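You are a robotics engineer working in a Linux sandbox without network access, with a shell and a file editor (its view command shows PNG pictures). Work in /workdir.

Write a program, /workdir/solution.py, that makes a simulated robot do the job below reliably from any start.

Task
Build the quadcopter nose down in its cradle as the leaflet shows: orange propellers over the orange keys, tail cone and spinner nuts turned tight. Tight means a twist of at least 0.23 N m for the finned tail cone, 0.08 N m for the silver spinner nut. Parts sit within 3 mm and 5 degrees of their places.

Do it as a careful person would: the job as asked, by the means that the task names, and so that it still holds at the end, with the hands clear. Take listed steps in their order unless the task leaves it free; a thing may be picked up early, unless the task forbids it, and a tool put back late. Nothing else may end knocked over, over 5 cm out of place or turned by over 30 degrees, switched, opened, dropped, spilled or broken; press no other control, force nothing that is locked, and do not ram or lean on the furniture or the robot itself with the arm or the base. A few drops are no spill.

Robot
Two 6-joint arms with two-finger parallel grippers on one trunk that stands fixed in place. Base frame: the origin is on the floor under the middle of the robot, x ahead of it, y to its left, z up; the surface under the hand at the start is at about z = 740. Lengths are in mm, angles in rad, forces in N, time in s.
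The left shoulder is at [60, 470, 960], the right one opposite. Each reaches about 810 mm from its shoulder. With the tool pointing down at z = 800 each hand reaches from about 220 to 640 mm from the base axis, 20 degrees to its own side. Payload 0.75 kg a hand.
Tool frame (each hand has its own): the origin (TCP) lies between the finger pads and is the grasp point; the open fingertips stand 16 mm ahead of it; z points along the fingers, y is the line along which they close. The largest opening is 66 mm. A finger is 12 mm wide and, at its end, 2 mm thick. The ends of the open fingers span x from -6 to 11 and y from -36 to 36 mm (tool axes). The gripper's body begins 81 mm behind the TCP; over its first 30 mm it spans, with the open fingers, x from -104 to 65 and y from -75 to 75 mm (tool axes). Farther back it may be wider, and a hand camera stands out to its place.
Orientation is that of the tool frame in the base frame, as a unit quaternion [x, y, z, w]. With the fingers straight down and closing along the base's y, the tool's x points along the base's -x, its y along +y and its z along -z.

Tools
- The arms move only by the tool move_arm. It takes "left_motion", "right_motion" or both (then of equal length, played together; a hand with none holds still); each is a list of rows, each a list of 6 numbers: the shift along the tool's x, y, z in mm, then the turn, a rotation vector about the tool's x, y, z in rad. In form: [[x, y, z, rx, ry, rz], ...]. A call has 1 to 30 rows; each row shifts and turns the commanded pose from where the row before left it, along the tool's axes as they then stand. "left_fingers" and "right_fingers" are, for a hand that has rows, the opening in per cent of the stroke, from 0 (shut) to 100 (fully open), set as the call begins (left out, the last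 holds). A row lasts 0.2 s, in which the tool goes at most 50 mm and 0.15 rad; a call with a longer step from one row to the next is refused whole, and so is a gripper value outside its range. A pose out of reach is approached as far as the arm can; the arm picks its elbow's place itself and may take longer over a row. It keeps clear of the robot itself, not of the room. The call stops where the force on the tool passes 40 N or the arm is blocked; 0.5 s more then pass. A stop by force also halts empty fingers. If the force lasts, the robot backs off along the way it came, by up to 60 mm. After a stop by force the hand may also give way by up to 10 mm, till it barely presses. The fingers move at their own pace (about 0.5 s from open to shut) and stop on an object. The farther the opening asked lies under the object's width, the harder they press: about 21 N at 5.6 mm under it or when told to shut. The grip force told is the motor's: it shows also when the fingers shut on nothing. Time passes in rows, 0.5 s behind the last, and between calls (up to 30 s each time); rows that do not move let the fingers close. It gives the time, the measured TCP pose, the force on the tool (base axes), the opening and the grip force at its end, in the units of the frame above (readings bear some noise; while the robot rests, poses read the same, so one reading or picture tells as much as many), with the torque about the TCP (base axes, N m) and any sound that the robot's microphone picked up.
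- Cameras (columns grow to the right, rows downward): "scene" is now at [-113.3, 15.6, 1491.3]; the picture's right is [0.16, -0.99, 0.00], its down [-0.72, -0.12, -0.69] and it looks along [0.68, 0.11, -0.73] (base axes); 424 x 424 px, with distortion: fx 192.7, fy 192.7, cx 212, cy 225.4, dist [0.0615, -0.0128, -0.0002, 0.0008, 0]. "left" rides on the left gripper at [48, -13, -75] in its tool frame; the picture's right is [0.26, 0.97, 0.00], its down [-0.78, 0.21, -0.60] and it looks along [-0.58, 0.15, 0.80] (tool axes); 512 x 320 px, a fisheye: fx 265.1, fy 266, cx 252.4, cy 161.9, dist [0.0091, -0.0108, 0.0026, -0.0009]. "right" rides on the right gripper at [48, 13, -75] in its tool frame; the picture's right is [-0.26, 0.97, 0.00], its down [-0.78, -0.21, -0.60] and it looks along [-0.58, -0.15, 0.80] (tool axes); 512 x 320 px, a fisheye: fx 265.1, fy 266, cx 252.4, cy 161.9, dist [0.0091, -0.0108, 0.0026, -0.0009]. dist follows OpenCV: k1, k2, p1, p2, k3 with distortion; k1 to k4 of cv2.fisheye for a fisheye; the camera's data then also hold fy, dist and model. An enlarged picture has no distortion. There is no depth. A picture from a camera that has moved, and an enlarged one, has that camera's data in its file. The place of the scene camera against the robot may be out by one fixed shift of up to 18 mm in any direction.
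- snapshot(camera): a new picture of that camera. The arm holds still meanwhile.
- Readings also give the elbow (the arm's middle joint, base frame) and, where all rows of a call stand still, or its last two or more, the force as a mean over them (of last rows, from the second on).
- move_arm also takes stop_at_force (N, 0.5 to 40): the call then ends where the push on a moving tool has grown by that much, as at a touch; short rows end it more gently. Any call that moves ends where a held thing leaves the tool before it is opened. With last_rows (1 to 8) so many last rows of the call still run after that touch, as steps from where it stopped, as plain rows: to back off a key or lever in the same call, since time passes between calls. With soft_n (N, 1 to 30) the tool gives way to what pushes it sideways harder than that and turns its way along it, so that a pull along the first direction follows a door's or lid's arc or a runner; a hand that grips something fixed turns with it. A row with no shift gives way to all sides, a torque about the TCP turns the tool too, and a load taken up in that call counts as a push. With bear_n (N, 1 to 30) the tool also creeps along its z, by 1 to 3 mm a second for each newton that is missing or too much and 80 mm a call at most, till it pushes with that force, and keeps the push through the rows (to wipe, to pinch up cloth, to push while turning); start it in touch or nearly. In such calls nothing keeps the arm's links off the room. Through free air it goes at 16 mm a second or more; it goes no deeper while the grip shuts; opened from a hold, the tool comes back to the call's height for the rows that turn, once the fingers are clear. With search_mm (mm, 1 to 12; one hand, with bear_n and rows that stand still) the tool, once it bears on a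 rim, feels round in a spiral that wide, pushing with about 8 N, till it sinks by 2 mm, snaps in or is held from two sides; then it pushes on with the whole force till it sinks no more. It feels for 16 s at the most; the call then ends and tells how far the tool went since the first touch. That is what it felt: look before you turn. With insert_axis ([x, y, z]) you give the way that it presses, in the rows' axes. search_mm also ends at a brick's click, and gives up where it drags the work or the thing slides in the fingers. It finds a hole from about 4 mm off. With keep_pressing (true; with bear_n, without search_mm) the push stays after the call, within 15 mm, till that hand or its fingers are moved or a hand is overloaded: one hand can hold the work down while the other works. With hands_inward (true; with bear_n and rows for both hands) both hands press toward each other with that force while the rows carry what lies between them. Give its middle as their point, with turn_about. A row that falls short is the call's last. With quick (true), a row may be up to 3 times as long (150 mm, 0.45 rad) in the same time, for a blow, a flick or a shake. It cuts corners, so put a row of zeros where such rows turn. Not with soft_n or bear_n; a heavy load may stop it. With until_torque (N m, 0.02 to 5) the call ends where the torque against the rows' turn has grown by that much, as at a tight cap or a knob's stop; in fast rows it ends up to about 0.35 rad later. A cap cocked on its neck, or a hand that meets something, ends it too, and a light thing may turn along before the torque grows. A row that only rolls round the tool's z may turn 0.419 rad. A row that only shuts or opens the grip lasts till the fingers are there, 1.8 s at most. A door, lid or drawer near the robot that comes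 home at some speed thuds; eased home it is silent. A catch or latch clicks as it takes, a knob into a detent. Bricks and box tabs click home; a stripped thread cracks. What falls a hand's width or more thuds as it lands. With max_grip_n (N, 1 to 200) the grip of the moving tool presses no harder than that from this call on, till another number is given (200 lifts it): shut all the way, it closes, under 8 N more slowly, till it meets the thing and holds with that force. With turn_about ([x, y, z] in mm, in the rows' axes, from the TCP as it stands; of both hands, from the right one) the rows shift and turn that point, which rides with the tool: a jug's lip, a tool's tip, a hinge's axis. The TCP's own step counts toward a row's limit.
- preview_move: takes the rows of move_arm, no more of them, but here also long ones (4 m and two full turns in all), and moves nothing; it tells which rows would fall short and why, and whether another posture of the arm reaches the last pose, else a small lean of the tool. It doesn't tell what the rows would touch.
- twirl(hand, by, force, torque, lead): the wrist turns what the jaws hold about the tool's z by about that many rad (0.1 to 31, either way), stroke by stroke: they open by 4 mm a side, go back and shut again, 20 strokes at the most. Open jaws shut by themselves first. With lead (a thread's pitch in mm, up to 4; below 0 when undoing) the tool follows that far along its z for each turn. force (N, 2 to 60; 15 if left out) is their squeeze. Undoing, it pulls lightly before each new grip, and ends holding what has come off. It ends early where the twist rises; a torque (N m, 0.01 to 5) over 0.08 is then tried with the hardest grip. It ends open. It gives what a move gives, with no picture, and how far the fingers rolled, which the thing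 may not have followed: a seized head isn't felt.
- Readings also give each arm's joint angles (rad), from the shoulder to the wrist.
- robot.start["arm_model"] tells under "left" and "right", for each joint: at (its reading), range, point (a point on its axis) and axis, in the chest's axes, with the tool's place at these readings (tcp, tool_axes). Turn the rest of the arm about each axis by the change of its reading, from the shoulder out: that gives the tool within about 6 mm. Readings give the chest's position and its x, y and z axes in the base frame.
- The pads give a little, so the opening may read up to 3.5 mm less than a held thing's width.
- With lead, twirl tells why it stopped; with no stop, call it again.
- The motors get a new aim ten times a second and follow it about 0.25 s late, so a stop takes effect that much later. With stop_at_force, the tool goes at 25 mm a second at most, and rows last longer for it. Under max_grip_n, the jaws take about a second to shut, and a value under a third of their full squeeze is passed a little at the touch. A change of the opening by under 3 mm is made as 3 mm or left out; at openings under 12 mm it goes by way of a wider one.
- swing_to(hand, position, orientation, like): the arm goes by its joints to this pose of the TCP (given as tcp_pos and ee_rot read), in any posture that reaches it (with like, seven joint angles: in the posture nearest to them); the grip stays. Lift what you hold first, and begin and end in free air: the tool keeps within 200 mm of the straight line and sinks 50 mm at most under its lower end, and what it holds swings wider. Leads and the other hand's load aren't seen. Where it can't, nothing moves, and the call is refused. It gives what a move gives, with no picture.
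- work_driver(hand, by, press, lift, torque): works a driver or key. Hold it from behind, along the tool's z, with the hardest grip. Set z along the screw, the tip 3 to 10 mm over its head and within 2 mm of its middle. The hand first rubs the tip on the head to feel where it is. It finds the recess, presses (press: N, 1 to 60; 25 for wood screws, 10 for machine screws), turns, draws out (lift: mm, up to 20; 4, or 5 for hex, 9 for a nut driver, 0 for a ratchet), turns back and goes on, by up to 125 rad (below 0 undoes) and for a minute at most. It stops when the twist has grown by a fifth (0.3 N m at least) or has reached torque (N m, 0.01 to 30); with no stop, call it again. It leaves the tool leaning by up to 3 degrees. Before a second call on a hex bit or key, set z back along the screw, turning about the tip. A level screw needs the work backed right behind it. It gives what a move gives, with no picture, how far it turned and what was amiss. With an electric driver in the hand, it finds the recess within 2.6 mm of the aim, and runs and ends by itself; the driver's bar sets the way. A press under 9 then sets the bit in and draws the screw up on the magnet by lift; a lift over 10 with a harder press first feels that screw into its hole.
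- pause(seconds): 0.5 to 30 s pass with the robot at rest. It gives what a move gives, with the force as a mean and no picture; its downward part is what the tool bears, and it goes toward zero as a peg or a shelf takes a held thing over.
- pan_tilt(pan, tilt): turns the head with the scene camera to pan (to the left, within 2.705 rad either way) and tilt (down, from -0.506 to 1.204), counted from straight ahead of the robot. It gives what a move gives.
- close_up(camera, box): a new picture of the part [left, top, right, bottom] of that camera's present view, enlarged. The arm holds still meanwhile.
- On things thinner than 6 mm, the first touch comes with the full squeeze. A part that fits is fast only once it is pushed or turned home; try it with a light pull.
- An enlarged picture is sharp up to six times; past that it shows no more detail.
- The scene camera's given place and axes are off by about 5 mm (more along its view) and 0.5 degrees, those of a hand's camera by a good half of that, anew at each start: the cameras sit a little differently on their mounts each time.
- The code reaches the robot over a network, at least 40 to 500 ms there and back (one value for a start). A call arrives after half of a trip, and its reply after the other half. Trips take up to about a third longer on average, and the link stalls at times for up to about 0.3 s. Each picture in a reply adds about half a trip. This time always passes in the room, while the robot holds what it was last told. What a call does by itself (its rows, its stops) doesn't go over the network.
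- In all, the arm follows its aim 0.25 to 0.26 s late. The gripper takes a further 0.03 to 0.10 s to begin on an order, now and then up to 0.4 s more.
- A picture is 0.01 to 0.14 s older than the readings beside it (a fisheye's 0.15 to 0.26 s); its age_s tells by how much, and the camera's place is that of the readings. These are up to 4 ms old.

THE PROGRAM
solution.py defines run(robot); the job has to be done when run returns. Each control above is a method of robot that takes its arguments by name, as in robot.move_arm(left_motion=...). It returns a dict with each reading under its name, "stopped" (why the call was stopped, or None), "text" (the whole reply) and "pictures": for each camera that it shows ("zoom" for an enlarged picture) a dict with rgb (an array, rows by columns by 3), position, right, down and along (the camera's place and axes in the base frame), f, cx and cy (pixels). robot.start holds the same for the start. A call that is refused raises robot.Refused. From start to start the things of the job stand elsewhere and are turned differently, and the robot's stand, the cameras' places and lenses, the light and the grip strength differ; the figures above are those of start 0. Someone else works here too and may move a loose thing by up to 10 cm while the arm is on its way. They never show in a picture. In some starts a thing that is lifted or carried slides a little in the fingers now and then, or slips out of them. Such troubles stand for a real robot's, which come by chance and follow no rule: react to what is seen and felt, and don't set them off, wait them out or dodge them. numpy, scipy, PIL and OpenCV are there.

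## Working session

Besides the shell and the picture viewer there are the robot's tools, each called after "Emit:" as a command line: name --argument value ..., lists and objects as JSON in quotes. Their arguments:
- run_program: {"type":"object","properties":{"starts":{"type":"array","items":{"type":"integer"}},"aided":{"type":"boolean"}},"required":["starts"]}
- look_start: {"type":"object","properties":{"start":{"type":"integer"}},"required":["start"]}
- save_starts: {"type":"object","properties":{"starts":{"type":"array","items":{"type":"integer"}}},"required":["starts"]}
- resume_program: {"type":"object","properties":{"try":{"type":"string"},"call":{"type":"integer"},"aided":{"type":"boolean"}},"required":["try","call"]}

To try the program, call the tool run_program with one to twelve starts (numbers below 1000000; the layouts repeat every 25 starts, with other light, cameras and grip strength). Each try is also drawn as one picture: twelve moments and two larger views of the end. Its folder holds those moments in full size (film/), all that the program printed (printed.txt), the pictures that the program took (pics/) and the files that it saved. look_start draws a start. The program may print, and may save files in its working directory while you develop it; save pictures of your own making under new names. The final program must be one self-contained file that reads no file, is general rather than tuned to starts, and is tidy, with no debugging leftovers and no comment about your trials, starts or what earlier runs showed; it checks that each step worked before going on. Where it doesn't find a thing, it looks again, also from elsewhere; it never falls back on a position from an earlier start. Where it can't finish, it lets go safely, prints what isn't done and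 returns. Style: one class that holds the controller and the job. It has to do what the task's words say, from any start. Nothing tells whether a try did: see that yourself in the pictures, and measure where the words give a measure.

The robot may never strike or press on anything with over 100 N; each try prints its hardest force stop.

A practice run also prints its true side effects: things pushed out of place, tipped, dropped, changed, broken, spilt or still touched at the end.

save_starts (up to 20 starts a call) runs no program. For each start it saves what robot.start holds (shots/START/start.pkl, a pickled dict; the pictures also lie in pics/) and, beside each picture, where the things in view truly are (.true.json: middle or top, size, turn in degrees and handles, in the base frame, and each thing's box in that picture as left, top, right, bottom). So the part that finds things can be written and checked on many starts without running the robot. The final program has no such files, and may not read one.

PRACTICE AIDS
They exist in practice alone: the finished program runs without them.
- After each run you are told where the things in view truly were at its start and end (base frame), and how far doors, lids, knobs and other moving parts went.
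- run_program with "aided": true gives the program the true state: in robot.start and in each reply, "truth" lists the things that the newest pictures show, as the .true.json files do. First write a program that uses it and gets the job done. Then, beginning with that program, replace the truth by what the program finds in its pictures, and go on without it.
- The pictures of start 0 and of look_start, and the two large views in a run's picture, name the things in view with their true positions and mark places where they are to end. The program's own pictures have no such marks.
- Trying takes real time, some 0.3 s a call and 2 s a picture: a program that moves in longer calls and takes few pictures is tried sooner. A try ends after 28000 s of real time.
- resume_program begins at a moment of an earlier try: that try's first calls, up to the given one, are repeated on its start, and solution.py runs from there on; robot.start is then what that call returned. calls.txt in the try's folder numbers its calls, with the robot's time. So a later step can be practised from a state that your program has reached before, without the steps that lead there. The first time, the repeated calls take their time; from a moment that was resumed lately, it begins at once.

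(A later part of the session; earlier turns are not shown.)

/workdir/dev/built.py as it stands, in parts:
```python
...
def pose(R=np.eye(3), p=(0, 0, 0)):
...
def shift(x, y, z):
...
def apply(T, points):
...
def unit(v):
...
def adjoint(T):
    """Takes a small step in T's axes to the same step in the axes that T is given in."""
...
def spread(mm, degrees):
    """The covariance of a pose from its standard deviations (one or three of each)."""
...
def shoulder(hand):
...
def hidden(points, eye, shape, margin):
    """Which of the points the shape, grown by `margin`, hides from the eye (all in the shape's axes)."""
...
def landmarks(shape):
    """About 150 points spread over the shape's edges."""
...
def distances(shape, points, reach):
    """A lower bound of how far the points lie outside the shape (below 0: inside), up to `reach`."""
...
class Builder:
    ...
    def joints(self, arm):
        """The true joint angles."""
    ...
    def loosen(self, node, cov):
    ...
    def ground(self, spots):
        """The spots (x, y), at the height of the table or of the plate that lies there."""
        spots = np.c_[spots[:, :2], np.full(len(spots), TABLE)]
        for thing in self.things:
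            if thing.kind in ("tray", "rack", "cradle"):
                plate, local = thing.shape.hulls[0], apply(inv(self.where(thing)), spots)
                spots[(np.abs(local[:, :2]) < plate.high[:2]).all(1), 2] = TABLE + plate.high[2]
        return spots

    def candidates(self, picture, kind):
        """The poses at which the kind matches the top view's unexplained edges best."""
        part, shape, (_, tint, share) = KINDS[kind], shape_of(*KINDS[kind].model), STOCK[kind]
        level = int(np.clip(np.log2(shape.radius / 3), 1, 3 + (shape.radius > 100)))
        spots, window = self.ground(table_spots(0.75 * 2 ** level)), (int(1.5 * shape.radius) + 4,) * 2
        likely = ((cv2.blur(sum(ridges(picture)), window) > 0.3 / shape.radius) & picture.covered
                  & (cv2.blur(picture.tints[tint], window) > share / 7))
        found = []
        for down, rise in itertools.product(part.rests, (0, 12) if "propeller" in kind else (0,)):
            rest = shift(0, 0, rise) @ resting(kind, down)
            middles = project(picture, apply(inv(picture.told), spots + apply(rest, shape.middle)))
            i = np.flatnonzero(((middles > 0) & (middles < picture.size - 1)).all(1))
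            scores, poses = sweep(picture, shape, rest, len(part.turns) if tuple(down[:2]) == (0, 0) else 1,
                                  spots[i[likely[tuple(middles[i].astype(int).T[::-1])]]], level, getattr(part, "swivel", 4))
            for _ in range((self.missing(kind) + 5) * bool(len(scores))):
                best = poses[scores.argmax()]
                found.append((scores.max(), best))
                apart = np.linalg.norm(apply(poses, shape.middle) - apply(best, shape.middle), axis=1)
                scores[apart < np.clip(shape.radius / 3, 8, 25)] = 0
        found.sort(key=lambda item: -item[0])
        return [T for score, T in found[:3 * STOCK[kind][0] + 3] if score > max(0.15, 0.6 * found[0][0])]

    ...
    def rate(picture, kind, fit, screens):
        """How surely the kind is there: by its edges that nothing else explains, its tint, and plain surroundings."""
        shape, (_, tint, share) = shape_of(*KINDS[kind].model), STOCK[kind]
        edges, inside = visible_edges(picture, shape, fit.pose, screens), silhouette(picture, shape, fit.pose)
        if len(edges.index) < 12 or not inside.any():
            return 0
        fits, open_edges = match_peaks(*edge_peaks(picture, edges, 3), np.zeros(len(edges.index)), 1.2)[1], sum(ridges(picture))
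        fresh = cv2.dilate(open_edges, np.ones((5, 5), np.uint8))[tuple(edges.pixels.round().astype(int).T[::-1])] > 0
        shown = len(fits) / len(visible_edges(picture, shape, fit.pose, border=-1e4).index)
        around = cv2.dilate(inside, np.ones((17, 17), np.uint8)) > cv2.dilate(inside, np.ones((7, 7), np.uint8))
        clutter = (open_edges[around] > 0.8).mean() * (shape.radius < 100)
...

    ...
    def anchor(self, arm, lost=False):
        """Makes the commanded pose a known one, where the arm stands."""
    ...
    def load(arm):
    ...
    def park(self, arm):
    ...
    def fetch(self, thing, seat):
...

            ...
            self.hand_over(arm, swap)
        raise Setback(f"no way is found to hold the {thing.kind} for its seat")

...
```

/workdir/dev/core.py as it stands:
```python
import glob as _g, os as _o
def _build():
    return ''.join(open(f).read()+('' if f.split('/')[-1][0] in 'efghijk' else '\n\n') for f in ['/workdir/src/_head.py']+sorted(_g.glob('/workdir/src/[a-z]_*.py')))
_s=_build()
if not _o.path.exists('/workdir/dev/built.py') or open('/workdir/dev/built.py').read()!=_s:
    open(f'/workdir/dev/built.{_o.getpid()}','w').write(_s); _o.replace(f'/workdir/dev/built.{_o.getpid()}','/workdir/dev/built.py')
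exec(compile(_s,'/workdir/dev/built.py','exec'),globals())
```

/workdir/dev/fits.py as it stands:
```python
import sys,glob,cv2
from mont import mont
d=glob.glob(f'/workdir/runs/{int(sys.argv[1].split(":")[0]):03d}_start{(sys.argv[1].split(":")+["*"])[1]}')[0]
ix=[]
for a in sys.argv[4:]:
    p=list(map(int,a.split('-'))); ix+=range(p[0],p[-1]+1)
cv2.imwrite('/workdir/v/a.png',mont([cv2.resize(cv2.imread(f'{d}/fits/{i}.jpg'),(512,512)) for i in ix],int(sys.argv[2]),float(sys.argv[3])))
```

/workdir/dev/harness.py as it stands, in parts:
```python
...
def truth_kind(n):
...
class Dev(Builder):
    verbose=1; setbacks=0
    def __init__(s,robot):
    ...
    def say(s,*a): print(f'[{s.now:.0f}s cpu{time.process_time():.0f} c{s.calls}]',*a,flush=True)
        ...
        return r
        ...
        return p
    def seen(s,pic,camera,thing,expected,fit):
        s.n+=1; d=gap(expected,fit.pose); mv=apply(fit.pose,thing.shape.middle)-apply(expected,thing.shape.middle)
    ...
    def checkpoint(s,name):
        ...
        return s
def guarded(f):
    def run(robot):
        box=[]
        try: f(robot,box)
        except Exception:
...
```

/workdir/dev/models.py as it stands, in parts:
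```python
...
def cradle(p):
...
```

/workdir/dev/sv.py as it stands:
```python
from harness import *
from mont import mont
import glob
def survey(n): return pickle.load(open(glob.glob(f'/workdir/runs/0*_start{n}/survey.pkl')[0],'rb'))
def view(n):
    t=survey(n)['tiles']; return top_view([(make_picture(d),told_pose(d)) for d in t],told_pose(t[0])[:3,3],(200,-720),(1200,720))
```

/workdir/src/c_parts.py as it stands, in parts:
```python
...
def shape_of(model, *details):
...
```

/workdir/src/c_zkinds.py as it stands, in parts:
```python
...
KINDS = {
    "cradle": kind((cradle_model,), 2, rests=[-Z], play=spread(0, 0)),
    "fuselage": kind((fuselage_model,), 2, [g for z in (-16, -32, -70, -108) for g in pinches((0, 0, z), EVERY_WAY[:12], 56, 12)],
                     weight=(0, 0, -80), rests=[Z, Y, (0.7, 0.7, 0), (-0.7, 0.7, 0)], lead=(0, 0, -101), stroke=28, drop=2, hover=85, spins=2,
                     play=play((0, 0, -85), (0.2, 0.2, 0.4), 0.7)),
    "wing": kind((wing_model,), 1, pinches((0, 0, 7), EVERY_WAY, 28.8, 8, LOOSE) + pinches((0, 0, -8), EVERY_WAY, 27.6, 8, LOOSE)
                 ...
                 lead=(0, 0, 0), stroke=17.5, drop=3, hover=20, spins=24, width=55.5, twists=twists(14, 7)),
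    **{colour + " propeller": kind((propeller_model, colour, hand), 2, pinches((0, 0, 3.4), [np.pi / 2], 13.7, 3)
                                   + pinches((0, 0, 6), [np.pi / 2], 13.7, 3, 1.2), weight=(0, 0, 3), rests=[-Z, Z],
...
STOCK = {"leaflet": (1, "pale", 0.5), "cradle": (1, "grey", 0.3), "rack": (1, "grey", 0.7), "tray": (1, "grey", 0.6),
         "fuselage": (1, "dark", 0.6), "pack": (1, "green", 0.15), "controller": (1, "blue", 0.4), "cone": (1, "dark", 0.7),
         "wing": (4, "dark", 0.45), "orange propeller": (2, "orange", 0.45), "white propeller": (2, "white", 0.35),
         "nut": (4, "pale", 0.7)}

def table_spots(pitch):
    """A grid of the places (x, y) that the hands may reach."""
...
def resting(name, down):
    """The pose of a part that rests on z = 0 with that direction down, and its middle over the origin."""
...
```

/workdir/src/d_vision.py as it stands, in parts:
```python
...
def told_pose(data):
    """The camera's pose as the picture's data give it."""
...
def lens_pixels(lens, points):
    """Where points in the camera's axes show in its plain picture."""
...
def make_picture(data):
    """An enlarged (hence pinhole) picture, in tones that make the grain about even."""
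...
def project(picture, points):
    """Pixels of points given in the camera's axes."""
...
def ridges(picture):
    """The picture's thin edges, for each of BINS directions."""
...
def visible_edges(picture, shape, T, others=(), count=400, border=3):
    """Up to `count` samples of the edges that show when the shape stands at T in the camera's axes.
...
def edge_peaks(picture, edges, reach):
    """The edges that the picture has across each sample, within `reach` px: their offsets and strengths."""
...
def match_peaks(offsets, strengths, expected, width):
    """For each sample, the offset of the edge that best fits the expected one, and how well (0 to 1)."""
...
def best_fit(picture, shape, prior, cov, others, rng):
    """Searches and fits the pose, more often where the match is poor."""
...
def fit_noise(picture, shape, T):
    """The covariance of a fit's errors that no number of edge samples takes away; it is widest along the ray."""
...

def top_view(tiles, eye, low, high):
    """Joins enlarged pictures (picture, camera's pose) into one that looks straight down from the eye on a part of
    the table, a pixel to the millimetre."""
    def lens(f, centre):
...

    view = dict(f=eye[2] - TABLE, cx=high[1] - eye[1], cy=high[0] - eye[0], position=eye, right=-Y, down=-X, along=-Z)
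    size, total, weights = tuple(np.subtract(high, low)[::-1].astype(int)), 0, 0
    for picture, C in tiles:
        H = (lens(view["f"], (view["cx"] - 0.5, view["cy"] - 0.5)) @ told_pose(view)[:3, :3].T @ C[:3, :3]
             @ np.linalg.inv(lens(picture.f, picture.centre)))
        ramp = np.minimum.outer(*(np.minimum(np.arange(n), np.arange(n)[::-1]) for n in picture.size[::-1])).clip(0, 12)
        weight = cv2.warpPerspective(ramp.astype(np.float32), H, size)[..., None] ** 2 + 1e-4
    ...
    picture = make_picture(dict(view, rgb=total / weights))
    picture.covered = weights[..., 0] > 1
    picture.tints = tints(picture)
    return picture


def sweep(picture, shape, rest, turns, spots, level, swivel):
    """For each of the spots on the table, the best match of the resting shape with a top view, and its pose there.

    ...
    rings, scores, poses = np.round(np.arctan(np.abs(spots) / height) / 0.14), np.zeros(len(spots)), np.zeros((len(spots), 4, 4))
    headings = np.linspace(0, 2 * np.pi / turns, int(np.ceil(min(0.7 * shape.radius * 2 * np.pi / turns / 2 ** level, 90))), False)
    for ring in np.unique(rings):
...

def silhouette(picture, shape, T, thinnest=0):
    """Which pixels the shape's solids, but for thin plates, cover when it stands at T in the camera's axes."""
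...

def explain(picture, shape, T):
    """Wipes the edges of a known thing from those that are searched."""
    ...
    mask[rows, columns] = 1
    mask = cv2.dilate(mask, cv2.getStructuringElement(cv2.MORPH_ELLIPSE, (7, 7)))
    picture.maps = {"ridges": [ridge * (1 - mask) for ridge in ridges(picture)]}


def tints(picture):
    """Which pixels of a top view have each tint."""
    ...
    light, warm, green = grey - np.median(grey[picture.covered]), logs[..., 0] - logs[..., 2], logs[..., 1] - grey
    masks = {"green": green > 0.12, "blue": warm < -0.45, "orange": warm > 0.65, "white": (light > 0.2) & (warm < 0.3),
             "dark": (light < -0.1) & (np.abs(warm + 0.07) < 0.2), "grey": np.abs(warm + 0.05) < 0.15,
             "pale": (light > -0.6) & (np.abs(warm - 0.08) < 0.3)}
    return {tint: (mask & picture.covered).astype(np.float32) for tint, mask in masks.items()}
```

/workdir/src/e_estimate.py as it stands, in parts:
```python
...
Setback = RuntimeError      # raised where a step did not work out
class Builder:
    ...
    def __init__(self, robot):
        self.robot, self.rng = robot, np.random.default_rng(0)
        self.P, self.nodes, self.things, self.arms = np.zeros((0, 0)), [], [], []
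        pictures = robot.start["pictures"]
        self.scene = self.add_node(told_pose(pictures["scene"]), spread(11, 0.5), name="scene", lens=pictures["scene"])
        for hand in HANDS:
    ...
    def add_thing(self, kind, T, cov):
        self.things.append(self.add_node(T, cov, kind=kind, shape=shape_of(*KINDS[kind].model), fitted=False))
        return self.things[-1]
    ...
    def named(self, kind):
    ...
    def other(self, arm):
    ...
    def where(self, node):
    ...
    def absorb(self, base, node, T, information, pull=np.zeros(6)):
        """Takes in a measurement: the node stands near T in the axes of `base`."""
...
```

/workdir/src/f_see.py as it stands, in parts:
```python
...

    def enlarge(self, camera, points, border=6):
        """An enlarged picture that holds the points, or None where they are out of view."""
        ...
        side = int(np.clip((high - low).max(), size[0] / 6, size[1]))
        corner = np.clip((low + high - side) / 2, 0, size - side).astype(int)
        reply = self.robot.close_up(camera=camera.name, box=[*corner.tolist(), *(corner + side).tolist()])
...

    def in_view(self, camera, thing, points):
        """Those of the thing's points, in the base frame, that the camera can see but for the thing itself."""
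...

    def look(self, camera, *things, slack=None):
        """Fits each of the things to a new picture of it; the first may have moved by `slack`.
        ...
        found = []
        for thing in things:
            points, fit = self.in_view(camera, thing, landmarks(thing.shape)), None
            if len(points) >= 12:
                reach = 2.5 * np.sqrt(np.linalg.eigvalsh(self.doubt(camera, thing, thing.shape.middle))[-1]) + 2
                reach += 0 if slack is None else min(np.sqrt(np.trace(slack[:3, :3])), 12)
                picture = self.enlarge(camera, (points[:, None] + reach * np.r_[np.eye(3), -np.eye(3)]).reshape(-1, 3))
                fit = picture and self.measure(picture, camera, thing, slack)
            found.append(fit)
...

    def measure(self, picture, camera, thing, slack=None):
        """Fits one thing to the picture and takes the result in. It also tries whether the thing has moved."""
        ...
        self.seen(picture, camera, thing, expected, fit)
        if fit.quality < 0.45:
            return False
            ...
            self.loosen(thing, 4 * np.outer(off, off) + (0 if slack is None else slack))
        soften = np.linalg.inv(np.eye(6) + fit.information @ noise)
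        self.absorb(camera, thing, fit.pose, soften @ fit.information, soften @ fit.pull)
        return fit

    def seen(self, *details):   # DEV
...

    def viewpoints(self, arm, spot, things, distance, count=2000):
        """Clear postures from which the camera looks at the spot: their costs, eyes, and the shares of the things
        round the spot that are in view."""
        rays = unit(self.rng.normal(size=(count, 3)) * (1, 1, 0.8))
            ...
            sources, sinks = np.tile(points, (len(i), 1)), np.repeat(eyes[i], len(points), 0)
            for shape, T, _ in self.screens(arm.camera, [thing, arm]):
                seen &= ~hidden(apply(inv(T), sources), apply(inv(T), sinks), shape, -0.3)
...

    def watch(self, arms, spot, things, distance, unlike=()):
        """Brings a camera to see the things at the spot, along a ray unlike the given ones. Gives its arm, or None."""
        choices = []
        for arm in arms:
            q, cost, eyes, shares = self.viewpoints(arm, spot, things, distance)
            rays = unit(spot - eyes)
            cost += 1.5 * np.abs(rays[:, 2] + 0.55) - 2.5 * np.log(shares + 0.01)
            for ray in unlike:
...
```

View /workdir/v/a.png

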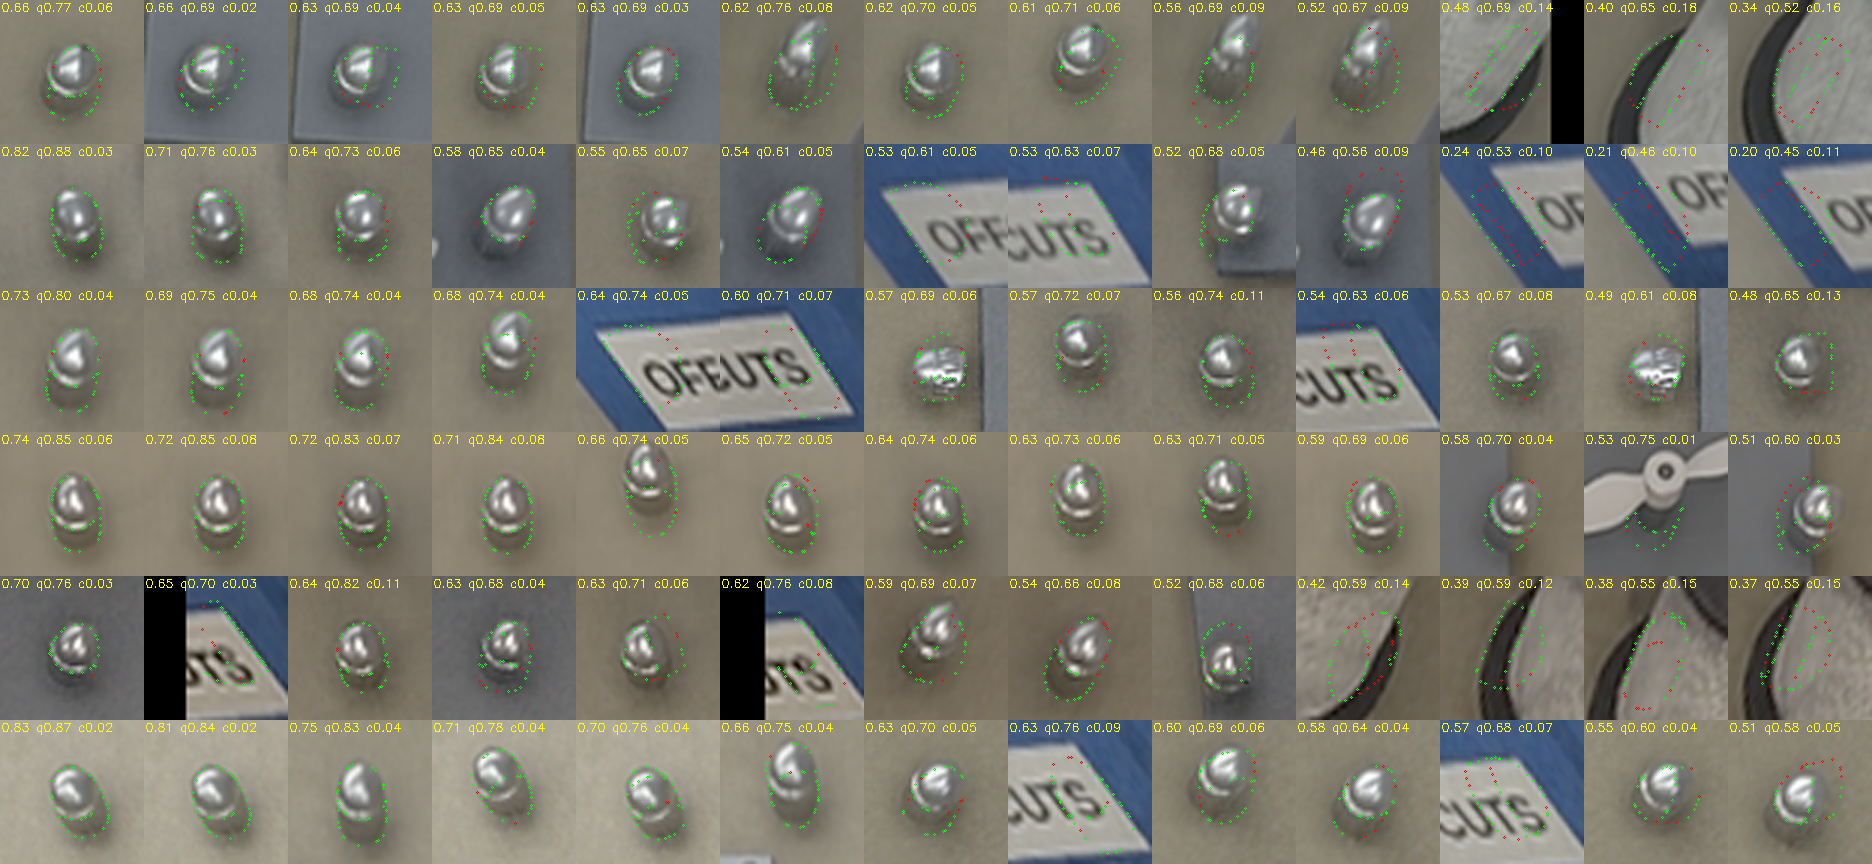

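```bash
cd /workdir/dev; export OPENBLAS_NUM_THREADS=1; python - <<'E'
f='/workdir/src/d_vision.py'; s=open(f).read()
s=s.replace('''def top_view(tiles, eye, low, high):
    """Joins enlarged pictures (picture, camera's pose) into one that looks straight down from the eye on a part of
    the table, a pixel to the millimetre."""''','''def top_view(tiles, C, low, high, zoom):
    """Joins enlarged pictures of the camera at C into one that looks straight down from there on a part of the table,
    with `zoom` pixels to the millimetre."""''')
s=s.replace('''    view = dict(f=eye[2] - TABLE, cx=high[1] - eye[1], cy=high[0] - eye[0], position=eye, right=-Y, down=-X, along=-Z)
    size, total, weights = tuple(np.subtract(high, low)[::-1].astype(int)), 0, 0
    for picture, C in tiles:
''','''    cy, cx, f = zoom * (np.r_[high, TABLE] - C[:3, 3]) * (1, 1, -1)
    view = dict(f=f, cx=cx, cy=cy, position=C[:3, 3], right=-Y, down=-X, along=-Z)
    size, total, weights = tuple((zoom * np.subtract(high, low))[::-1].astype(int)), 0, 0
    for picture in tiles:
''')
s=s.replace('''        H = (lens(view["f"], (view["cx"] - 0.5, view["cy"] - 0.5)) @ told_pose(view)[:3, :3].T @ C[:3, :3]
             @ np.linalg.inv(lens(picture.f, picture.centre)))
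''','''        H = (lens(f, (cx - 0.5, cy - 0.5)) @ told_pose(view)[:3, :3].T @ C[:3, :3]
             @ np.linalg.inv(lens(picture.f, picture.centre)))
''')
s=s.replace('''    picture.covered = weights[..., 0] > 1
    picture.tints = tints(picture)
''','''    picture.covered, picture.zoom = weights[..., 0] > 1, zoom
    picture.grain = max(picture.grain, np.median([tile.grain for tile in tiles]))
    picture.tints = tints(picture)
''')
s=s.replace("0.7 * shape.radius * 2 * np.pi / turns","0.7 * picture.zoom * shape.radius * 2 * np.pi / turns")
s=s.replace('''    mask = cv2.dilate(mask, cv2.getStructuringElement(cv2.MORPH_ELLIPSE, (7, 7)))
    picture.maps = {"ridges": [ridge * (1 - mask) for ridge in ridges(picture)]}
''','''    picture.known |= grown(mask, 3 * picture.zoom)
    picture.maps = {"ridges": [ridge * ~picture.known for ridge in ridges(picture)]}
''')
s=s.replace('''def explain(''','''def grown(mask, by):
    return cv2.dilate(mask, cv2.getStructuringElement(cv2.MORPH_ELLIPSE, (2 * by + 1,) * 2)) > 0


def explain(''')
s=s.replace("picture.covered, picture.zoom = weights[..., 0] > 1, zoom","picture.covered, picture.known, picture.zoom = weights[..., 0] > 1, np.zeros(size[::-1], bool), zoom")
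s=s.replace('''    masks = {''','''    glint = grey - cv2.medianBlur((40 * grey).astype(np.uint8), 30 * picture.zoom + 1) / 40
    masks = {''').replace('''             "pale": (light > -0.6) & (np.abs(warm - 0.08) < 0.3)}''','''             "pale": light > -0.6, "shiny": (glint > 0.22) & (np.abs(warm) < 0.25)}''')
open(f,'w').write(s)
f='/workdir/src/c_zkinds.py'; s=open(f).read()
s=s.replace('"nut": (4, "pale", 0.7)','"nut": (4, "shiny", 0.08)')
open(f,'w').write(s)

f='/workdir/src/f_see.py'; s=open(f).read()
s=s.replace('''    def enlarge(self, camera, points, border=6):''','''    def close_up(self, camera, corner, side):
        corner = np.clip(corner, 0, np.subtract(camera.lens["rgb"].shape[1::-1], side)).astype(int)
        reply = self.robot.close_up(camera=camera.name, box=[*corner.tolist(), *(corner + side).tolist()])
        picture = make_picture(reply["pictures"]["zoom"])
        if camera.parent is not None:
            camera.parent.read = picture.told @ inv(camera.parent.mount)
        return picture

    def enlarge(self, camera, points, border=6):''')
i=s.index("        corner = np.clip((low + high - side)"); j=s.index("    def in_view")
s=s[:i]+"        return self.close_up(camera, (low + high - side) / 2, side)\n\n"+s[j:]
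s=s.replace('''    def look(self, camera, *things, slack=None):''','''    def look(self, camera, *things, slack=None, least=0.45):''').replace("self.measure(picture, camera, thing, slack)","self.measure(picture, camera, thing, slack, least)")
s=s.replace("def measure(self, picture, camera, thing, slack=None):","def measure(self, picture, camera, thing, slack, least):").replace("if fit.quality < 0.45:","if fit.quality < least:")
s=s.replace('''        soften = np.linalg.inv(np.eye(6) + fit.information @ noise)
        self.absorb(camera, thing, fit.pose, soften @ fit.information, soften @ fit.pull)
        return fit
''','''        self.take_fit(camera, thing, fit.pose, fit, noise)
        return fit

    def take_fit(self, camera, thing, T, fit, noise):
        soften = np.linalg.inv(np.eye(6) + fit.information @ noise)
        self.absorb(camera, thing, T, soften @ fit.information, soften @ fit.pull)
''')
s=s.replace('''    def viewpoints(self, arm, spot, things, distance, count=2000):
        """Clear postures from which the camera looks at the spot: their costs, eyes, and the shares of the things
        round the spot that are in view."""''','''    def viewpoints(self, arm, spot, targets, distance, count=2000):
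        """Clear postures from which the camera looks at the spot: their costs, their eyes, and the least share that is
        in view of the targets, which are things or sets of points."""''')
s=s.replace('''        for thing in things:
            points = apply(self.where(thing), landmarks(thing.shape))
            points = points[np.argsort(np.linalg.norm(points - spot, axis=1))[:60:3]]
''','''        for target in targets:
            points, but = target, [arm]
            if isinstance(target, SimpleNamespace):
                points, but = apply(self.where(target), landmarks(target.shape)), [arm, target]
                points = points[np.argsort(np.linalg.norm(points - spot, axis=1))[:60:3]]
''').replace("self.screens(arm.camera, [thing, arm])","self.screens(arm.camera, but)")
s=s.replace('''    def watch(self, arms, spot, things, distance, unlike=()):
        """Brings a camera to see the things at the spot, along a ray unlike the given ones. Gives its arm, or None."""''','''    def watch(self, arms, spot, targets, distance, unlike=(), dip=0.55):
        """Brings a camera to see the targets at the spot, along a ray unlike the given ones. Gives its arm, or None."""''').replace("self.viewpoints(arm, spot, things, distance)","self.viewpoints(arm, spot, targets, distance)").replace("np.abs(rays[:, 2] + 0.55)","np.abs(rays[:, 2] + dip)")
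open(f,'w').write(s)

f='/workdir/src/e_estimate.py'; s=open(f).read()
s=s.replace("shape=shape_of(*KINDS[kind].model), fitted=False))","shape=shape_of(*KINDS[kind].model), fitted=False,\n                                         sure=False))")
s=s.replace("        self.P, self.nodes, self.things, self.arms = np.zeros((0, 0)), [], [], []\n","        self.P, self.nodes, self.things, self.arms = np.zeros((0, 0)), [], [], []\n        self.setbacks, self.duds = 0, []\n")
open(f,'w').write(s)
E
cat > ../src/f_zfind.py <<'E'

    # ---- finding

    def missing(self, kind):
        return STOCK[kind][0] - len(self.named(kind))

    def lying(self):
        """The parts that wait on the table."""
        return [thing for thing in self.things if KINDS[thing.kind].grasps and thing.parent is None and not thing.fitted]

    def middle(self, thing):
        return apply(self.where(thing), thing.shape.middle)

    def ground(self, spots):
        """The spots (x, y), at the height of the table or of the plate that lies there."""
        spots = np.c_[spots[:, :2], np.full(len(spots), TABLE)]
        for thing in self.things:
            if thing.kind in ("tray", "rack", "cradle"):
                plate, local = thing.shape.hulls[0], apply(inv(self.where(thing)), spots)
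                spots[(np.abs(local[:, :2]) < plate.high[:2]).all(1), 2] = TABLE + plate.high[2]
        return spots

    def overview(self, camera, low, high, zoom):
        """A top view of the table between two corners (x, y)."""
        lens, size = camera.lens, np.array(camera.lens["rgb"].shape[1::-1])
        points = np.linspace(np.linspace(low, (low[0], high[1]), 9), np.linspace((high[0], low[1]), high, 9), 9)
        points = apply(inv(self.where(camera)), np.c_[points.reshape(-1, 2), np.full(81, TABLE)])
        pixels = lens_pixels(lens, points).clip(0, size)
        side = int(np.clip(size[0] * lens["f"] / (zoom * np.median(points[:, 2])), size[0] / 5, size[1]))
        starts = [np.linspace(a, b - side, int(np.ceil((b - a) / (0.94 * side)))) for a, b in zip(pixels.min(0), pixels.max(0) + 1)]
        tiles = [self.close_up(camera, corner, side) for corner in itertools.product(*starts)]
        return top_view(tiles, self.where(camera), low, high, zoom)

    def candidates(self, picture, kind):
        """The poses at which the kind matches the top view's unexplained edges best."""
        part, shape, (count, tint, share) = KINDS[kind], shape_of(*KINDS[kind].model), STOCK[kind]
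        radius = shape.radius * picture.zoom
        level, window = int(np.clip(np.log2(radius / 3), 1, 3 + (radius > 100))), (int(1.5 * radius) + 4,) * 2
        spots = self.ground(table_spots(0.75 * 2 ** level / picture.zoom))
        for place in (place for name, place in self.duds if name == kind):
            spots = spots[np.linalg.norm(spots[:, :2] - place[:2], axis=1) > 15]
        likely = ((cv2.blur(sum(ridges(picture)), window) > 0.3 / radius) & picture.covered
                  & (cv2.blur(picture.tints[tint], window) > share / 7))
        found = []
        for down, rise in itertools.product(part.rests, (0, 12) if "propeller" in kind else (0,)):
            rest = shift(0, 0, rise) @ resting(kind, down)
            middles = project(picture, apply(inv(picture.told), spots + apply(rest, shape.middle)))
            i = np.flatnonzero(((middles > 0) & (middles < picture.size - 1)).all(1))
            scores, poses = sweep(picture, shape, rest, len(part.turns) if tuple(down[:2]) == (0, 0) else 1,
                                  spots[i[likely[tuple(middles[i].astype(int).T[::-1])]]], level, getattr(part, "swivel", 4))
            for _ in range((self.missing(kind) + 5) * bool(len(scores))):
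                best = poses[scores.argmax()]
                found.append((scores.max(), best))
                apart = np.linalg.norm(apply(poses, shape.middle) - apply(best, shape.middle), axis=1)
                scores[apart < np.clip(shape.radius / 3, 12, 25)] = 0
        found.sort(key=lambda item: -item[0])
        return [T for score, T in found[:3 * count + 3] if score > max(0.12, 0.5 * found[0][0])]

    def try_pose(self, picture, kind, T, screens):
        """Fits the kind near a pose at which it rests; a part may also lean on something."""
        shape, best = shape_of(*KINDS[kind].model), None
        A, reach = adjoint(inv(T) @ pose(p=apply(T, shape.middle))), np.clip(shape.radius / 12, 2, 8)
        for rise, lean in ((1, 1), (6, 12)) if KINDS[kind].grasps else ((12, 0.5),):
            cov = A @ spread((reach, reach, rise), (lean, lean, 400 / (shape.radius + 10))) @ A.T
            fit = best_fit(picture, shape, inv(picture.told) @ T, cov, screens, self.rng)
            if fit and (best is None or fit.quality > best.quality + 0.04):
                best = fit
                fit.rest, fit.prior = T, A @ spread((50, 50, 6) if KINDS[kind].grasps else (50, 50, 0.8),
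                                                    (8, 8, 40) if KINDS[kind].grasps else (0.15, 0.15, 40)) @ A.T
        return best

    @staticmethod
    def rate(picture, kind, fit, screens):
        """How surely the kind is there: by its edges that nothing else explains, its tint, and plain surroundings."""
        shape, (_, tint, share) = shape_of(*KINDS[kind].model), STOCK[kind]
        edges, inside = visible_edges(picture, shape, fit.pose, screens), silhouette(picture, shape, fit.pose)
        if len(edges.index) < 12 or not inside.any():
            return 0
        fits = match_peaks(*edge_peaks(picture, edges, 3), np.zeros(len(edges.index)), 1.2)[1]
        fresh = ~picture.known[tuple(edges.pixels.round().astype(int).T[::-1])]
        shown = len(fits) / len(visible_edges(picture, shape, fit.pose, border=-1e4).index)
        around = picture.smooth[grown(inside, 11 * picture.zoom) & ~grown(inside, 3 * picture.zoom) & ~picture.known]
        plain = 1 if shape.radius > 20 or not len(around) else np.mean(
            np.linalg.norm(around - np.median(around, 0), axis=1) < 0.14 * np.median(around[:, 0]))
        fit.details = (fits.mean(), (fits * fresh).mean(), shown, picture.tints[tint][inside > 0].mean(), plain)  # DEV
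        return ((fits * (0.3 + 0.7 * fresh)).mean() * min(1.3 * shown, 1) ** 0.5 * min(plain + 0.15, 1)
                * min(picture.tints[tint][inside > 0].mean() / share, 1) ** 0.5)

    def scan(self, camera, low, high, zoom):
        """Adds those of the missing things that the camera sees between two corners (x, y) of the table."""
        picture = self.overview(camera, low, high, zoom)
        turn = inv(self.where(camera)) @ picture.told
        screens = [(shape, inv(picture.told) @ T, margin) for shape, T, margin in self.screens(camera)]
        for shape, T, _ in screens:
            explain(picture, shape, T)
        for kind in STOCK:
            count = 0
            while self.missing(kind) not in (0, count):
                count = self.missing(kind)
                fits = list(filter(None, (self.try_pose(picture, kind, T, screens) for T in self.candidates(picture, kind))))
                while fits and self.missing(kind):
                    rates = [self.rate(picture, kind, fit, screens) for fit in fits]
                    fit = fits.pop(np.argmax(rates))
                    self.rated(picture, kind, fit, max(rates), sorted(rates)[:-1])  # DEV
                    if max(rates) < (0.3 if kind == "leaflet" else 0.48 if count == self.missing(kind) else 0.62):
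                        break
                    thing = self.add_thing(kind, fit.rest, fit.prior)
                    self.take_fit(camera, thing, turn @ fit.pose, fit, fit_noise(picture, thing.shape, fit.pose))
                    screens.append((thing.shape, fit.pose, 0.3))
                    explain(picture, thing.shape, fit.pose)
                    fit.taken = True  # DEV
        self.scanned(picture)  # DEV

    def rated(self, *details):   # DEV
        pass   # DEV

    def scanned(self, *details):   # DEV
        pass   # DEV

    def scan_table(self):
        for arm in self.arms:
            self.park(arm)
        self.scan(self.scene, (200, -720), (1200, 720), 1)

    def scan_round(self, arm, spot, reach):
        self.scan(arm.camera, spot[:2] - reach, spot[:2] + reach, 2 if reach > 80 else 3)

    def nearest_arm(self, spot):
        return min(self.arms, key=lambda arm: np.linalg.norm(spot - shoulder(arm.hand)))

    def view(self, spot, targets, distance, unlike=(), dip=0.55):
        """Brings a hand's camera to see the targets, with the other arm out of the way. Gives its arm, or None."""
        first = self.nearest_arm(spot)
        for arm in (first, self.other(first)):
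            if self.other(arm).held is None and np.linalg.norm(self.where(self.other(arm))[:3, 3] - spot) < 380:
                self.park(self.other(arm))
            if arm.held is None and self.watch([arm], spot, targets, distance, unlike, dip):
                return arm
        return None

    def make_sure(self, thing):
        """Looks at a part from near by, and at the doubtful ones round it. A part that does not fit is sought anew."""
        spot, rays = self.middle(thing), []
        for _ in range(2):
            arm = self.view(spot, [thing], 130 + min(thing.shape.radius, 70), rays, 0.75)
            if arm is None:
                break
            rays.append(unit(spot - self.where(arm.camera)[:3, 3]))
            for each in sorted(self.lying(), key=lambda each: np.linalg.norm(self.middle(each) - spot)):
                if not each.sure and np.linalg.norm(self.middle(each) - self.where(arm.camera)[:3, 3]) < 300 or each is thing:
                    fit = self.look(arm.camera, each, slack=spread(3, 8), least=0.58)
                    each.sure = bool(fit) and fit.quality > 0.66 and fit.count > 70
            if thing.sure:
                return
            thing.doubts = getattr(thing, "doubts", 0) + 1
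            self.things.remove(thing)
            count = len(self.things)
            self.scan_round(arm, spot, 45 + 1.5 * thing.shape.radius)
            anew = [each for each in self.things[count:] if each.kind == thing.kind]
            if anew:
                anew[0].doubts, anew[0].sure = thing.doubts, thing.doubts > 2
                return
            self.things.append(thing)
        self.things.remove(thing)
        self.duds.append((thing.kind, spot))

    def take_stock(self, hint=None):
        """Makes sure of all parts, and looks for missing ones: first near the hint and where the scene camera is blind."""
        spots = self.ground(table_spots(20)) + 8 * Z
        spots = spots[cdist(spots, [shoulder(hand) for hand in HANDS]).min(1) < 790]
        for thing in self.things:
            spots = spots[distances(thing.shape, apply(inv(self.where(thing)), spots), 5) > 3.5 * (thing.kind == "leaflet")]
        odds = (1.1 - self.visible(self.scene, spots)) * np.exp(-(np.linalg.norm(spots - self.middle(self.cradle), axis=1) / 450) ** 2)
        if hint is not None:
            odds += np.exp(-(np.linalg.norm(spots[:, :2] - hint[:2], axis=1) / 110) ** 2)
        for _ in range(16):
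            while doubtful := [thing for thing in self.lying() if not thing.sure]:
                self.make_sure(max(doubtful, key=lambda thing: self.middle(thing)[1]))
            if not any(map(self.missing, STOCK)):
                return
            near = cdist(spots, spots) < 100
            best = (near @ odds).argmax()
            targets = self.rng.choice(spots, 25, p=near[best] * odds / (near[best] @ odds))
            arm = self.view(targets.mean(0), [targets], 250, dip=0.92)
            odds[near[best]] *= 0.6
            if arm:
                self.scan_round(arm, spots[best], 170)
                odds[self.visible(arm.camera, spots) & (np.abs(spots - spots[best]) < 140).all(1)] *= 0.1
        raise Setback("no " + ", no ".join(filter(self.missing, STOCK)) + " is found")

    def calibrate(self, arm):
        """Learns the errors of the arm's readings from views of the cradle."""
        rays, found = [], 0
        for _ in range(12):
            spot = self.middle(self.cradle)
            if self.watch([arm], spot, [self.cradle], 200 if found else 300, rays[-3:]):
                rays.append(unit(spot - self.where(arm.camera)[:3, 3]))
                found += bool(self.look(arm.camera, self.cradle, least=0.6))
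            if found == 5:
                return self.park(arm)
        raise Setback(f"the {arm.hand} camera does not see the cradle")

    def get_ready(self):
        for arm in self.arms:
            self.anchor(arm, lost=True)
        for attempt in range(4):
            self.scan_table()
            if not any(map(self.missing, ("cradle", "leaflet", "tray", "rack", "fuselage"))):
                break
            self.turn_head(*(self.head + self.rng.uniform(-0.15, 0.15, 2)))
        if self.missing("cradle"):
            raise Setback("the cradle is not found")
        self.cradle = self.named("cradle")[0]
        for arm in self.arms:
            self.calibrate(arm)
        self.take_stock()
E
python - <<'E'
f='/workdir/src/f_see.py'; s=open(f).read()
i=s.index("    def in_view"); j=s.index("    def look")
s=s[:i]+'''    def visible(self, camera, points, but=()):
        """Which of the points the camera can see."""
        C, lens = self.where(camera), camera.lens
        pixels = lens_pixels(lens, apply(inv(C), points))
        seen = ((pixels > 0) & (pixels < lens["rgb"].shape[1::-1])).all(1)
        for shape, T, _ in self.screens(camera, but):
            seen[seen] = ~hidden(apply(inv(T), points[seen]), apply(inv(T), C[:3, 3]), shape, -0.3)
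        return seen

'''+s[j:]
s=s.replace("            points, fit = self.in_view(camera, thing, landmarks(thing.shape)), None\n","            points, fit = apply(self.where(thing), landmarks(thing.shape)), None\n            points = points[self.visible(camera, points, [thing])]\n")
open(f,'w').write(s)
E
python - <<'E'
import pickle
d=pickle.load(open('/workdir/shots/0/start.pkl','rb')); print([k for k in d]); print(d.get('head pan, tilt'))
for n in range(25): print(pickle.load(open(f'/workdir/shots/{n}/start.pkl','rb')).get('head pan, tilt'),end=' ')
E
```

```text
['stopped', 'text', 'time', 'left_tcp_pos', 'left_ee_rot', 'left_ft_force', 'left_wrist_torque', 'left_grip_width', 'left_gripper_force', 'left_joint angles', 'left_elbow', 'right_tcp_pos', 'right_ee_rot', 'right_ft_force', 'right_wrist_torque', 'right_grip_width', 'right_gripper_force', 'right_joint angles', 'right_elbow', 'chest position', 'chest axes', 'head pan, tilt', 'pictures', 'arm_model']
[0.164, 0.812]
[0.164, 0.812] [-0.204, 0.897] [0.169, 0.806] [-0.012, 0.74] [-0.038, 0.82] [-0.166, 0.939] [0.101, 0.801] [-0.206, 0.922] [0.052, 0.845] [0.014, 0.871] [0.386, 0.963] [-0.056, 0.972] [0.12, 0.82] [-0.007, 0.897] [-0.08, 0.778] [0.099, 0.845] [0.108, 0.902] [-0.002, 0.99] [-0.045, 0.986] [-0.051, 0.792] [-0.077, 0.836] [0.007, 0.738] [0.061, 0.96] [0.161, 0.984] [-0.047, 0.946] 
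```

```bash
cd /workdir/dev; export OPENBLAS_NUM_THREADS=1; python - <<'E'
f='/workdir/src/f_zfind.py'; s=open(f).read()
s=s.replace("        for kind in STOCK:\n            count = 0","        for kind in STOCK if camera is self.scene else PARTS:\n            count = 0")
s=s.replace("if not any(map(self.missing, STOCK)):","if not any(map(self.missing, PARTS)):").replace('filter(self.missing, STOCK)) + " is found"','filter(self.missing, PARTS)) + " is found"')
s=s.replace("if KINDS[thing.kind].grasps and thing.parent","if thing.kind in PARTS and thing.parent").replace("if KINDS[kind].grasps else","if kind in PARTS else")
i=s.index("    def get_ready")
s=s[:i]+'''    def turn_head(self):
        """Points the scene camera a little elsewhere."""
        before = told_pose(self.scene.lens)
        self.call("pan_tilt", pan=self.rng.uniform(-0.2, 0.2), tilt=self.rng.uniform(0.75, 0.95))
        self.scene.lens = self.robot.snapshot(camera="scene")["pictures"]["scene"]
        self.scene.pose = self.scene.pose @ inv(before) @ told_pose(self.scene.lens)
        self.loosen(self.scene, spread(4, 0.4))

    def get_ready(self):
        for arm in self.arms:
            self.anchor(arm, lost=True)
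        self.scan_table()
        for _ in range(3):
            if any(self.missing(kind) for kind in STOCK if kind not in PARTS):
                self.turn_head()
                self.scan_table()
        if self.missing("cradle"):
            raise Setback("the cradle is not found")
        self.cradle = self.named("cradle")[0]
        for arm in self.arms:
            self.calibrate(arm)
        self.take_stock()
        for thing in self.lying():
            if "propeller" in thing.kind and thing.pose[2, 3] > TABLE + 12:
                self.add_thing("post", pose(p=thing.pose[:3, 3]), spread(1, 0.1))
'''
open(f,'w').write(s)
f='/workdir/src/c_zkinds.py'; s=open(f).read()
s=s.replace('''"nut": (4, "shiny", 0.08)}
''','''"nut": (4, "shiny", 0.08)}
PARTS = [name for name in STOCK if KINDS[name].grasps]
''')
open(f,'w').write(s)
f='harness.py'; s=open(f).read()
i=s.index("    def enlarge"); j=s.index("    def seen")
s=s[:i]+'''    def close_up(s,camera,*a):
        p=super().close_up(camera,*a); s.calls+=1
        if getattr(s,'keep',0): s.log.append(dict(tag=s.tag,cam=camera.name,pic=dict(rgb=p.rgb,f=p.f,cx=p.centre[0]+.5,cy=p.centre[1]+.5,position=p.told[:3,3],right=p.told[:3,0],down=p.told[:3,1],along=p.told[:3,2]),
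                C=s.where(camera),things=[(t.kind,s.where(t)) for t in s.things],arms={a.hand:(s.joints(a),a.opening,s.where(a)) for a in s.arms}))
        return p
    def rated(s,pic,kind,fit,rate,rest): s.__dict__.setdefault('out',[]).append((kind,rate,fit))
    def scanned(s,p):
        im=(255*(p.rgb[...,::-1].clip(0,255)/255.)**.7).astype(np.uint8); out=s.__dict__.pop('out',[]); s.n+=1
        for kind,rate,fit in out:
            for (u,v),k in zip(project(p,apply(fit.pose,fit.edges.points))+.5,fit.fits): im[int(v):int(v)+p.zoom,int(u):int(u)+p.zoom]=((0,255,0) if k>0.35 else (0,0,255)) if hasattr(fit,'taken') else (255,0,255)
        cv2.imwrite(f'fits/{s.n}.jpg',im); s.say('  scan',s.n,' '.join(('' if hasattr(f,'taken') else '~')+f'{k[:4]} {r:.2f}' for k,r,f in out))
    def compare(s):
        """estimates against the truth seen so far (aided runs)"""
        tr=[(truth_kind(t['name']),np.array(t['centre'])) for t in s.robot.truth.values()]; D=[]
        for t in s.things:
            c=[c-s.middle(t) for k,c in tr if k==t.kind]
            if c: D.append((t.kind,min(c,key=np.linalg.norm)))
        if D:
            off=np.median([d for k,d in D],0); s.say('TRUTH offset',off,'worst',' '.join(f'{k[:4]}{(d-off).round(1)}' for k,d in sorted(D,key=lambda x:-np.linalg.norm(x[1]-off))[:4]))
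'''+s[j:]
s=s.replace("def guarded(f):\n    def run(robot):\n        box=[]\n","""class Spy:
    def __init__(s,robot): s._r=robot; s.truth={}; s.start=robot.start; s.Refused=robot.Refused
    def __getattr__(s,name):
        def call(**k):
            r=getattr(s._r,name)(**k)
            for t in r.get('truth') or (): s.truth[t['name']]=t
            return r
        return call
def guarded(f):
    def run(robot):
        box=[]; robot=Spy(robot)
""")
s=s.replace("verbose=1; setbacks=0","verbose=1; setbacks=0; duds=[]")
open(f,'w').write(s)
E
python -c "
from sv import *
print([k[0] for k in survey(3)['truth']])"
cat > ../solution.py <<'E'
import sys; sys.path.insert(0,'/workdir/dev')
from harness import *
@guarded
def run(robot,box):
    b=Dev(robot); box.append(b); b.get_ready()
    for a in b.arms: b.park(a)
    b.checkpoint('ready'); b.compare(); print([np.degrees(a.errors[:6]) for a in b.arms])
E
```

```text
['keyed fuselage', 'green slim pack', 'round controller', 'motor wing', 'orange propeller', 'motor wing', 'white propeller', 'motor wing', 'orange propeller', 'motor wing', 'white propeller', 'finned tail cone', 'silver spinner nut', 'silver spinner nut', 'silver spinner nut', 'wing holder', 'silver spinner nut']
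```

Emit:
run_program --starts '[4]' --aided true

```text
start 4: the program ran to its end; ended at 162 s after 75 calls; force stops 0; side effects: none; picture: runs/037_start4/film.png
truly, at the start (base frame, mm): keyed fuselage middle [491.0, -246.0, 832.0], turned -89.0 degrees; green slim pack middle [671.0, -351.0, 770.0], turned 57.0 degrees; round controller middle [335.0, -457.0, 756.0], turned -87.0 degrees; motor wing middle [348.0, 126.0, 775.0], turned -14.0 degrees; orange propeller middle [361.0, -248.0, 761.0], turned -69.0 degrees; motor wing middle [295.0, 300.0, 775.0], turned 87.0 degrees; white propeller middle [363.0, -355.0, 761.0], turned -69.0 degrees; motor wing middle [473.0, 72.0, 778.0], turned 105.0 degrees; orange propeller middle [411.0, -247.0, 761.0], turned -69.0 degrees; motor wing middle [584.0, 242.0, 754.0], turned -93.0 degrees; white propeller middle [413.0, -354.0, 761.0], turned -69.0 degrees; finned tail cone middle [488.0, -371.0, 781.0], turned -44.0 degrees; silver spinner nut middle [608.0, -156.0, 749.0], turned 19.0 degrees; silver spinner nut middle [321.0, 5.0, 749.0], turned 16.0 degrees; silver spinner nut middle [389.0, -29.0, 749.0], turned 111.0 degrees; silver spinner nut middle [267.0, -187.0, 747.0], turned -7.0 degrees
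truly, at the end (base frame, mm): keyed fuselage middle [491.0, -246.0, 832.0], turned -89.0 degrees; green slim pack middle [671.0, -351.0, 770.0], turned 57.0 degrees; round controller middle [319.0, -550.0, 753.0], turned -75.0 degrees; motor wing middle [348.0, 126.0, 775.0], turned -14.0 degrees; orange propeller middle [361.0, -248.0, 761.0], turned -69.0 degrees; motor wing middle [295.0, 300.0, 775.0], turned 87.0 degrees; white propeller middle [363.0, -355.0, 761.0], turned -69.0 degrees; motor wing middle [473.0, 72.0, 778.0], turned 105.0 degrees; orange propeller middle [411.0, -247.0, 761.0], turned -69.0 degrees; motor wing middle [584.0, 242.0, 754.0], turned -93.0 degrees; white propeller middle [413.0, -354.0, 761.0], turned -69.0 degrees; finned tail cone middle [488.0, -371.0, 781.0], turned -44.0 degrees; silver spinner nut middle [321.0, 5.0, 749.0], turned 16.0 degrees; silver spinner nut middle [389.0, -29.0, 749.0], turned 111.0 degrees; silver spinner nut middle [267.0, -187.0, 747.0], turned -7.0 degrees; craft parts holder middle [393.0, -322.0, 752.0], turned -89.0 degrees
0.97 nut 0.83 nut 0.74 nut 0.70 nut 0.65
[39s cpu24 c16]   fit 2 left cradle q0.79 n400 d8.2/4.6 r2.3
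[44s cpu24 c18]   fit 3 left cradle q0.83 n400 d5.3/-0.4 r0.6
[51s cpu24 c20]   fit 4 left cradle q0.84 n400 d2.1/0.2 r0.1
[58s cpu24 c22]   fit 5 left cradle q0.83 n400 d2.5/-1.8 r0.2
[65s cpu25 c24]   fit 6 left cradle q0.84 n400 d0.3/0.3 r0.1
[74s cpu25 c27]   fit 7 right cradle q0.77 n400 d4.4/-0.4 r2.4
[77s cpu25 c29]   fit 8 right cradle q0.80 n400 d0.4/0.3 r0.6
[84s cpu25 c31]   fit 9 right cradle q0.75 n400 d1.6/0.3 r0.2
[87s cpu26 c33]   fit 10 right cradle q0.74 n400 d0.5/-0.3 r0.3
[91s cpu26 c35]   fit 11 right cradle q0.81 n400 d0.2/-0.0 r0.1
[99s cpu26 c38]   fit 12 left wing q0.87 n400 d1.1/2.1 r0.6
[102s cpu26 c40]   fit 13 left wing q0.75 n400 d4.0/-3.2 r1.1
[102s cpu26 c41]   fit 14 left wing q0.76 n98 d1.6/-4.1 r0.9
[106s cpu27 c43]   fit 15 left wing q0.83 n400 d0.7/-0.2 r0.7
[109s cpu27 c45]   fit 16 left nut q0.82 n111 d6.2/1.7 r5.0
[109s cpu27 c46]   fit 17 left nut q0.86 n120 d1.7/-0.1 r6.6
[120s cpu27 c49]   fit 18 right nut q0.81 n112 d2.4/-2.3 r8.5
[120s cpu27 c50]   fit 19 right pack q0.82 n361 d0.9/-4.6 r0.9
[125s cpu28 c52]   fit 20 right nut q0.53 n97 d4.0/5.3 r16.7
[125s cpu28 c53]   fit 21 right white propeller q0.89 n199 d4.0/-10.8 r0.5
[125s cpu28 c54]   fit 22 right white propeller q0.89 n160 d4.0/-10.3 r0.1
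[125s cpu30 c55]   scan 23 nut 0.54
[131s cpu30 c57]   fit 24 right nut q0.36 n141 d1.1/-2.9 r3.1
[131s cpu30 c58]   fit 25 right orange propeller q0.95 n51 d3.3/-8.4 r0.6
[131s cpu31 c59]   fit 26 right orange propeller q0.89 n102 d3.3/-7.6 r0.5
[131s cpu31 c60]   scan 27 nut 0.52
[136s cpu32 c62]   fit 28 right nut q0.75 n119 d0.2/0.4 r0.9
[136s cpu32 c63]   fit 29 right orange propeller q0.88 n73 d0.2/-1.2 r0.3
[141s cpu32 c65]   fit 30 right fuselage q0.82 n400 d1.8/-7.0 r0.3
[141s cpu32 c66]   fit 31 right cone q0.82 n162 d2.3/-4.7 r0.7
[146s cpu33 c68]   fit 32 right controller q0.21 n400 d8.2/-2.3 r15.8
[146s cpu33 c69]   scan 33 ~cont 0.31
[152s cpu34 c71]   fit 34 right controller q0.20 n400 d20.6/-11.3 r2.9
[152s cpu35 c72]   scan 35 cont 0.60
[158s cpu35 c74]   fit 36 right controller q0.69 n400 d0.5/-1.7 r0.8
[162s cpu35 c75] CHECKPOINT ready time 161.9
[162s cpu35 c75] TRUTH offset [ 0.45  2.32 -2.16] worst nut[-342.9  -30.4   -1.3] wing[285.1 -59.7 -17.9] wing[233.6 115.3 -18.7] wing[108.1 170.  -20.9]
[array([ 0.49,  0.08,  0.02, -0.88, -1.37, -0.72]), array([-1.5 , -0.09, -0.18,  3.45,  1.42, -3.01])]
```

```bash
cd /workdir/dev; python fits.py 37 5 0.75 20 23 24 27 28 32-36; python - <<'E'
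f='harness.py'; s=open(f).read()
s=s.replace("s.truth[t['name']]=t","s.truth[t['name'],tuple(np.round(np.array(t['centre'])/4))]=t")
open(f,'w').write(s)
E
```

```text
(no output)
```

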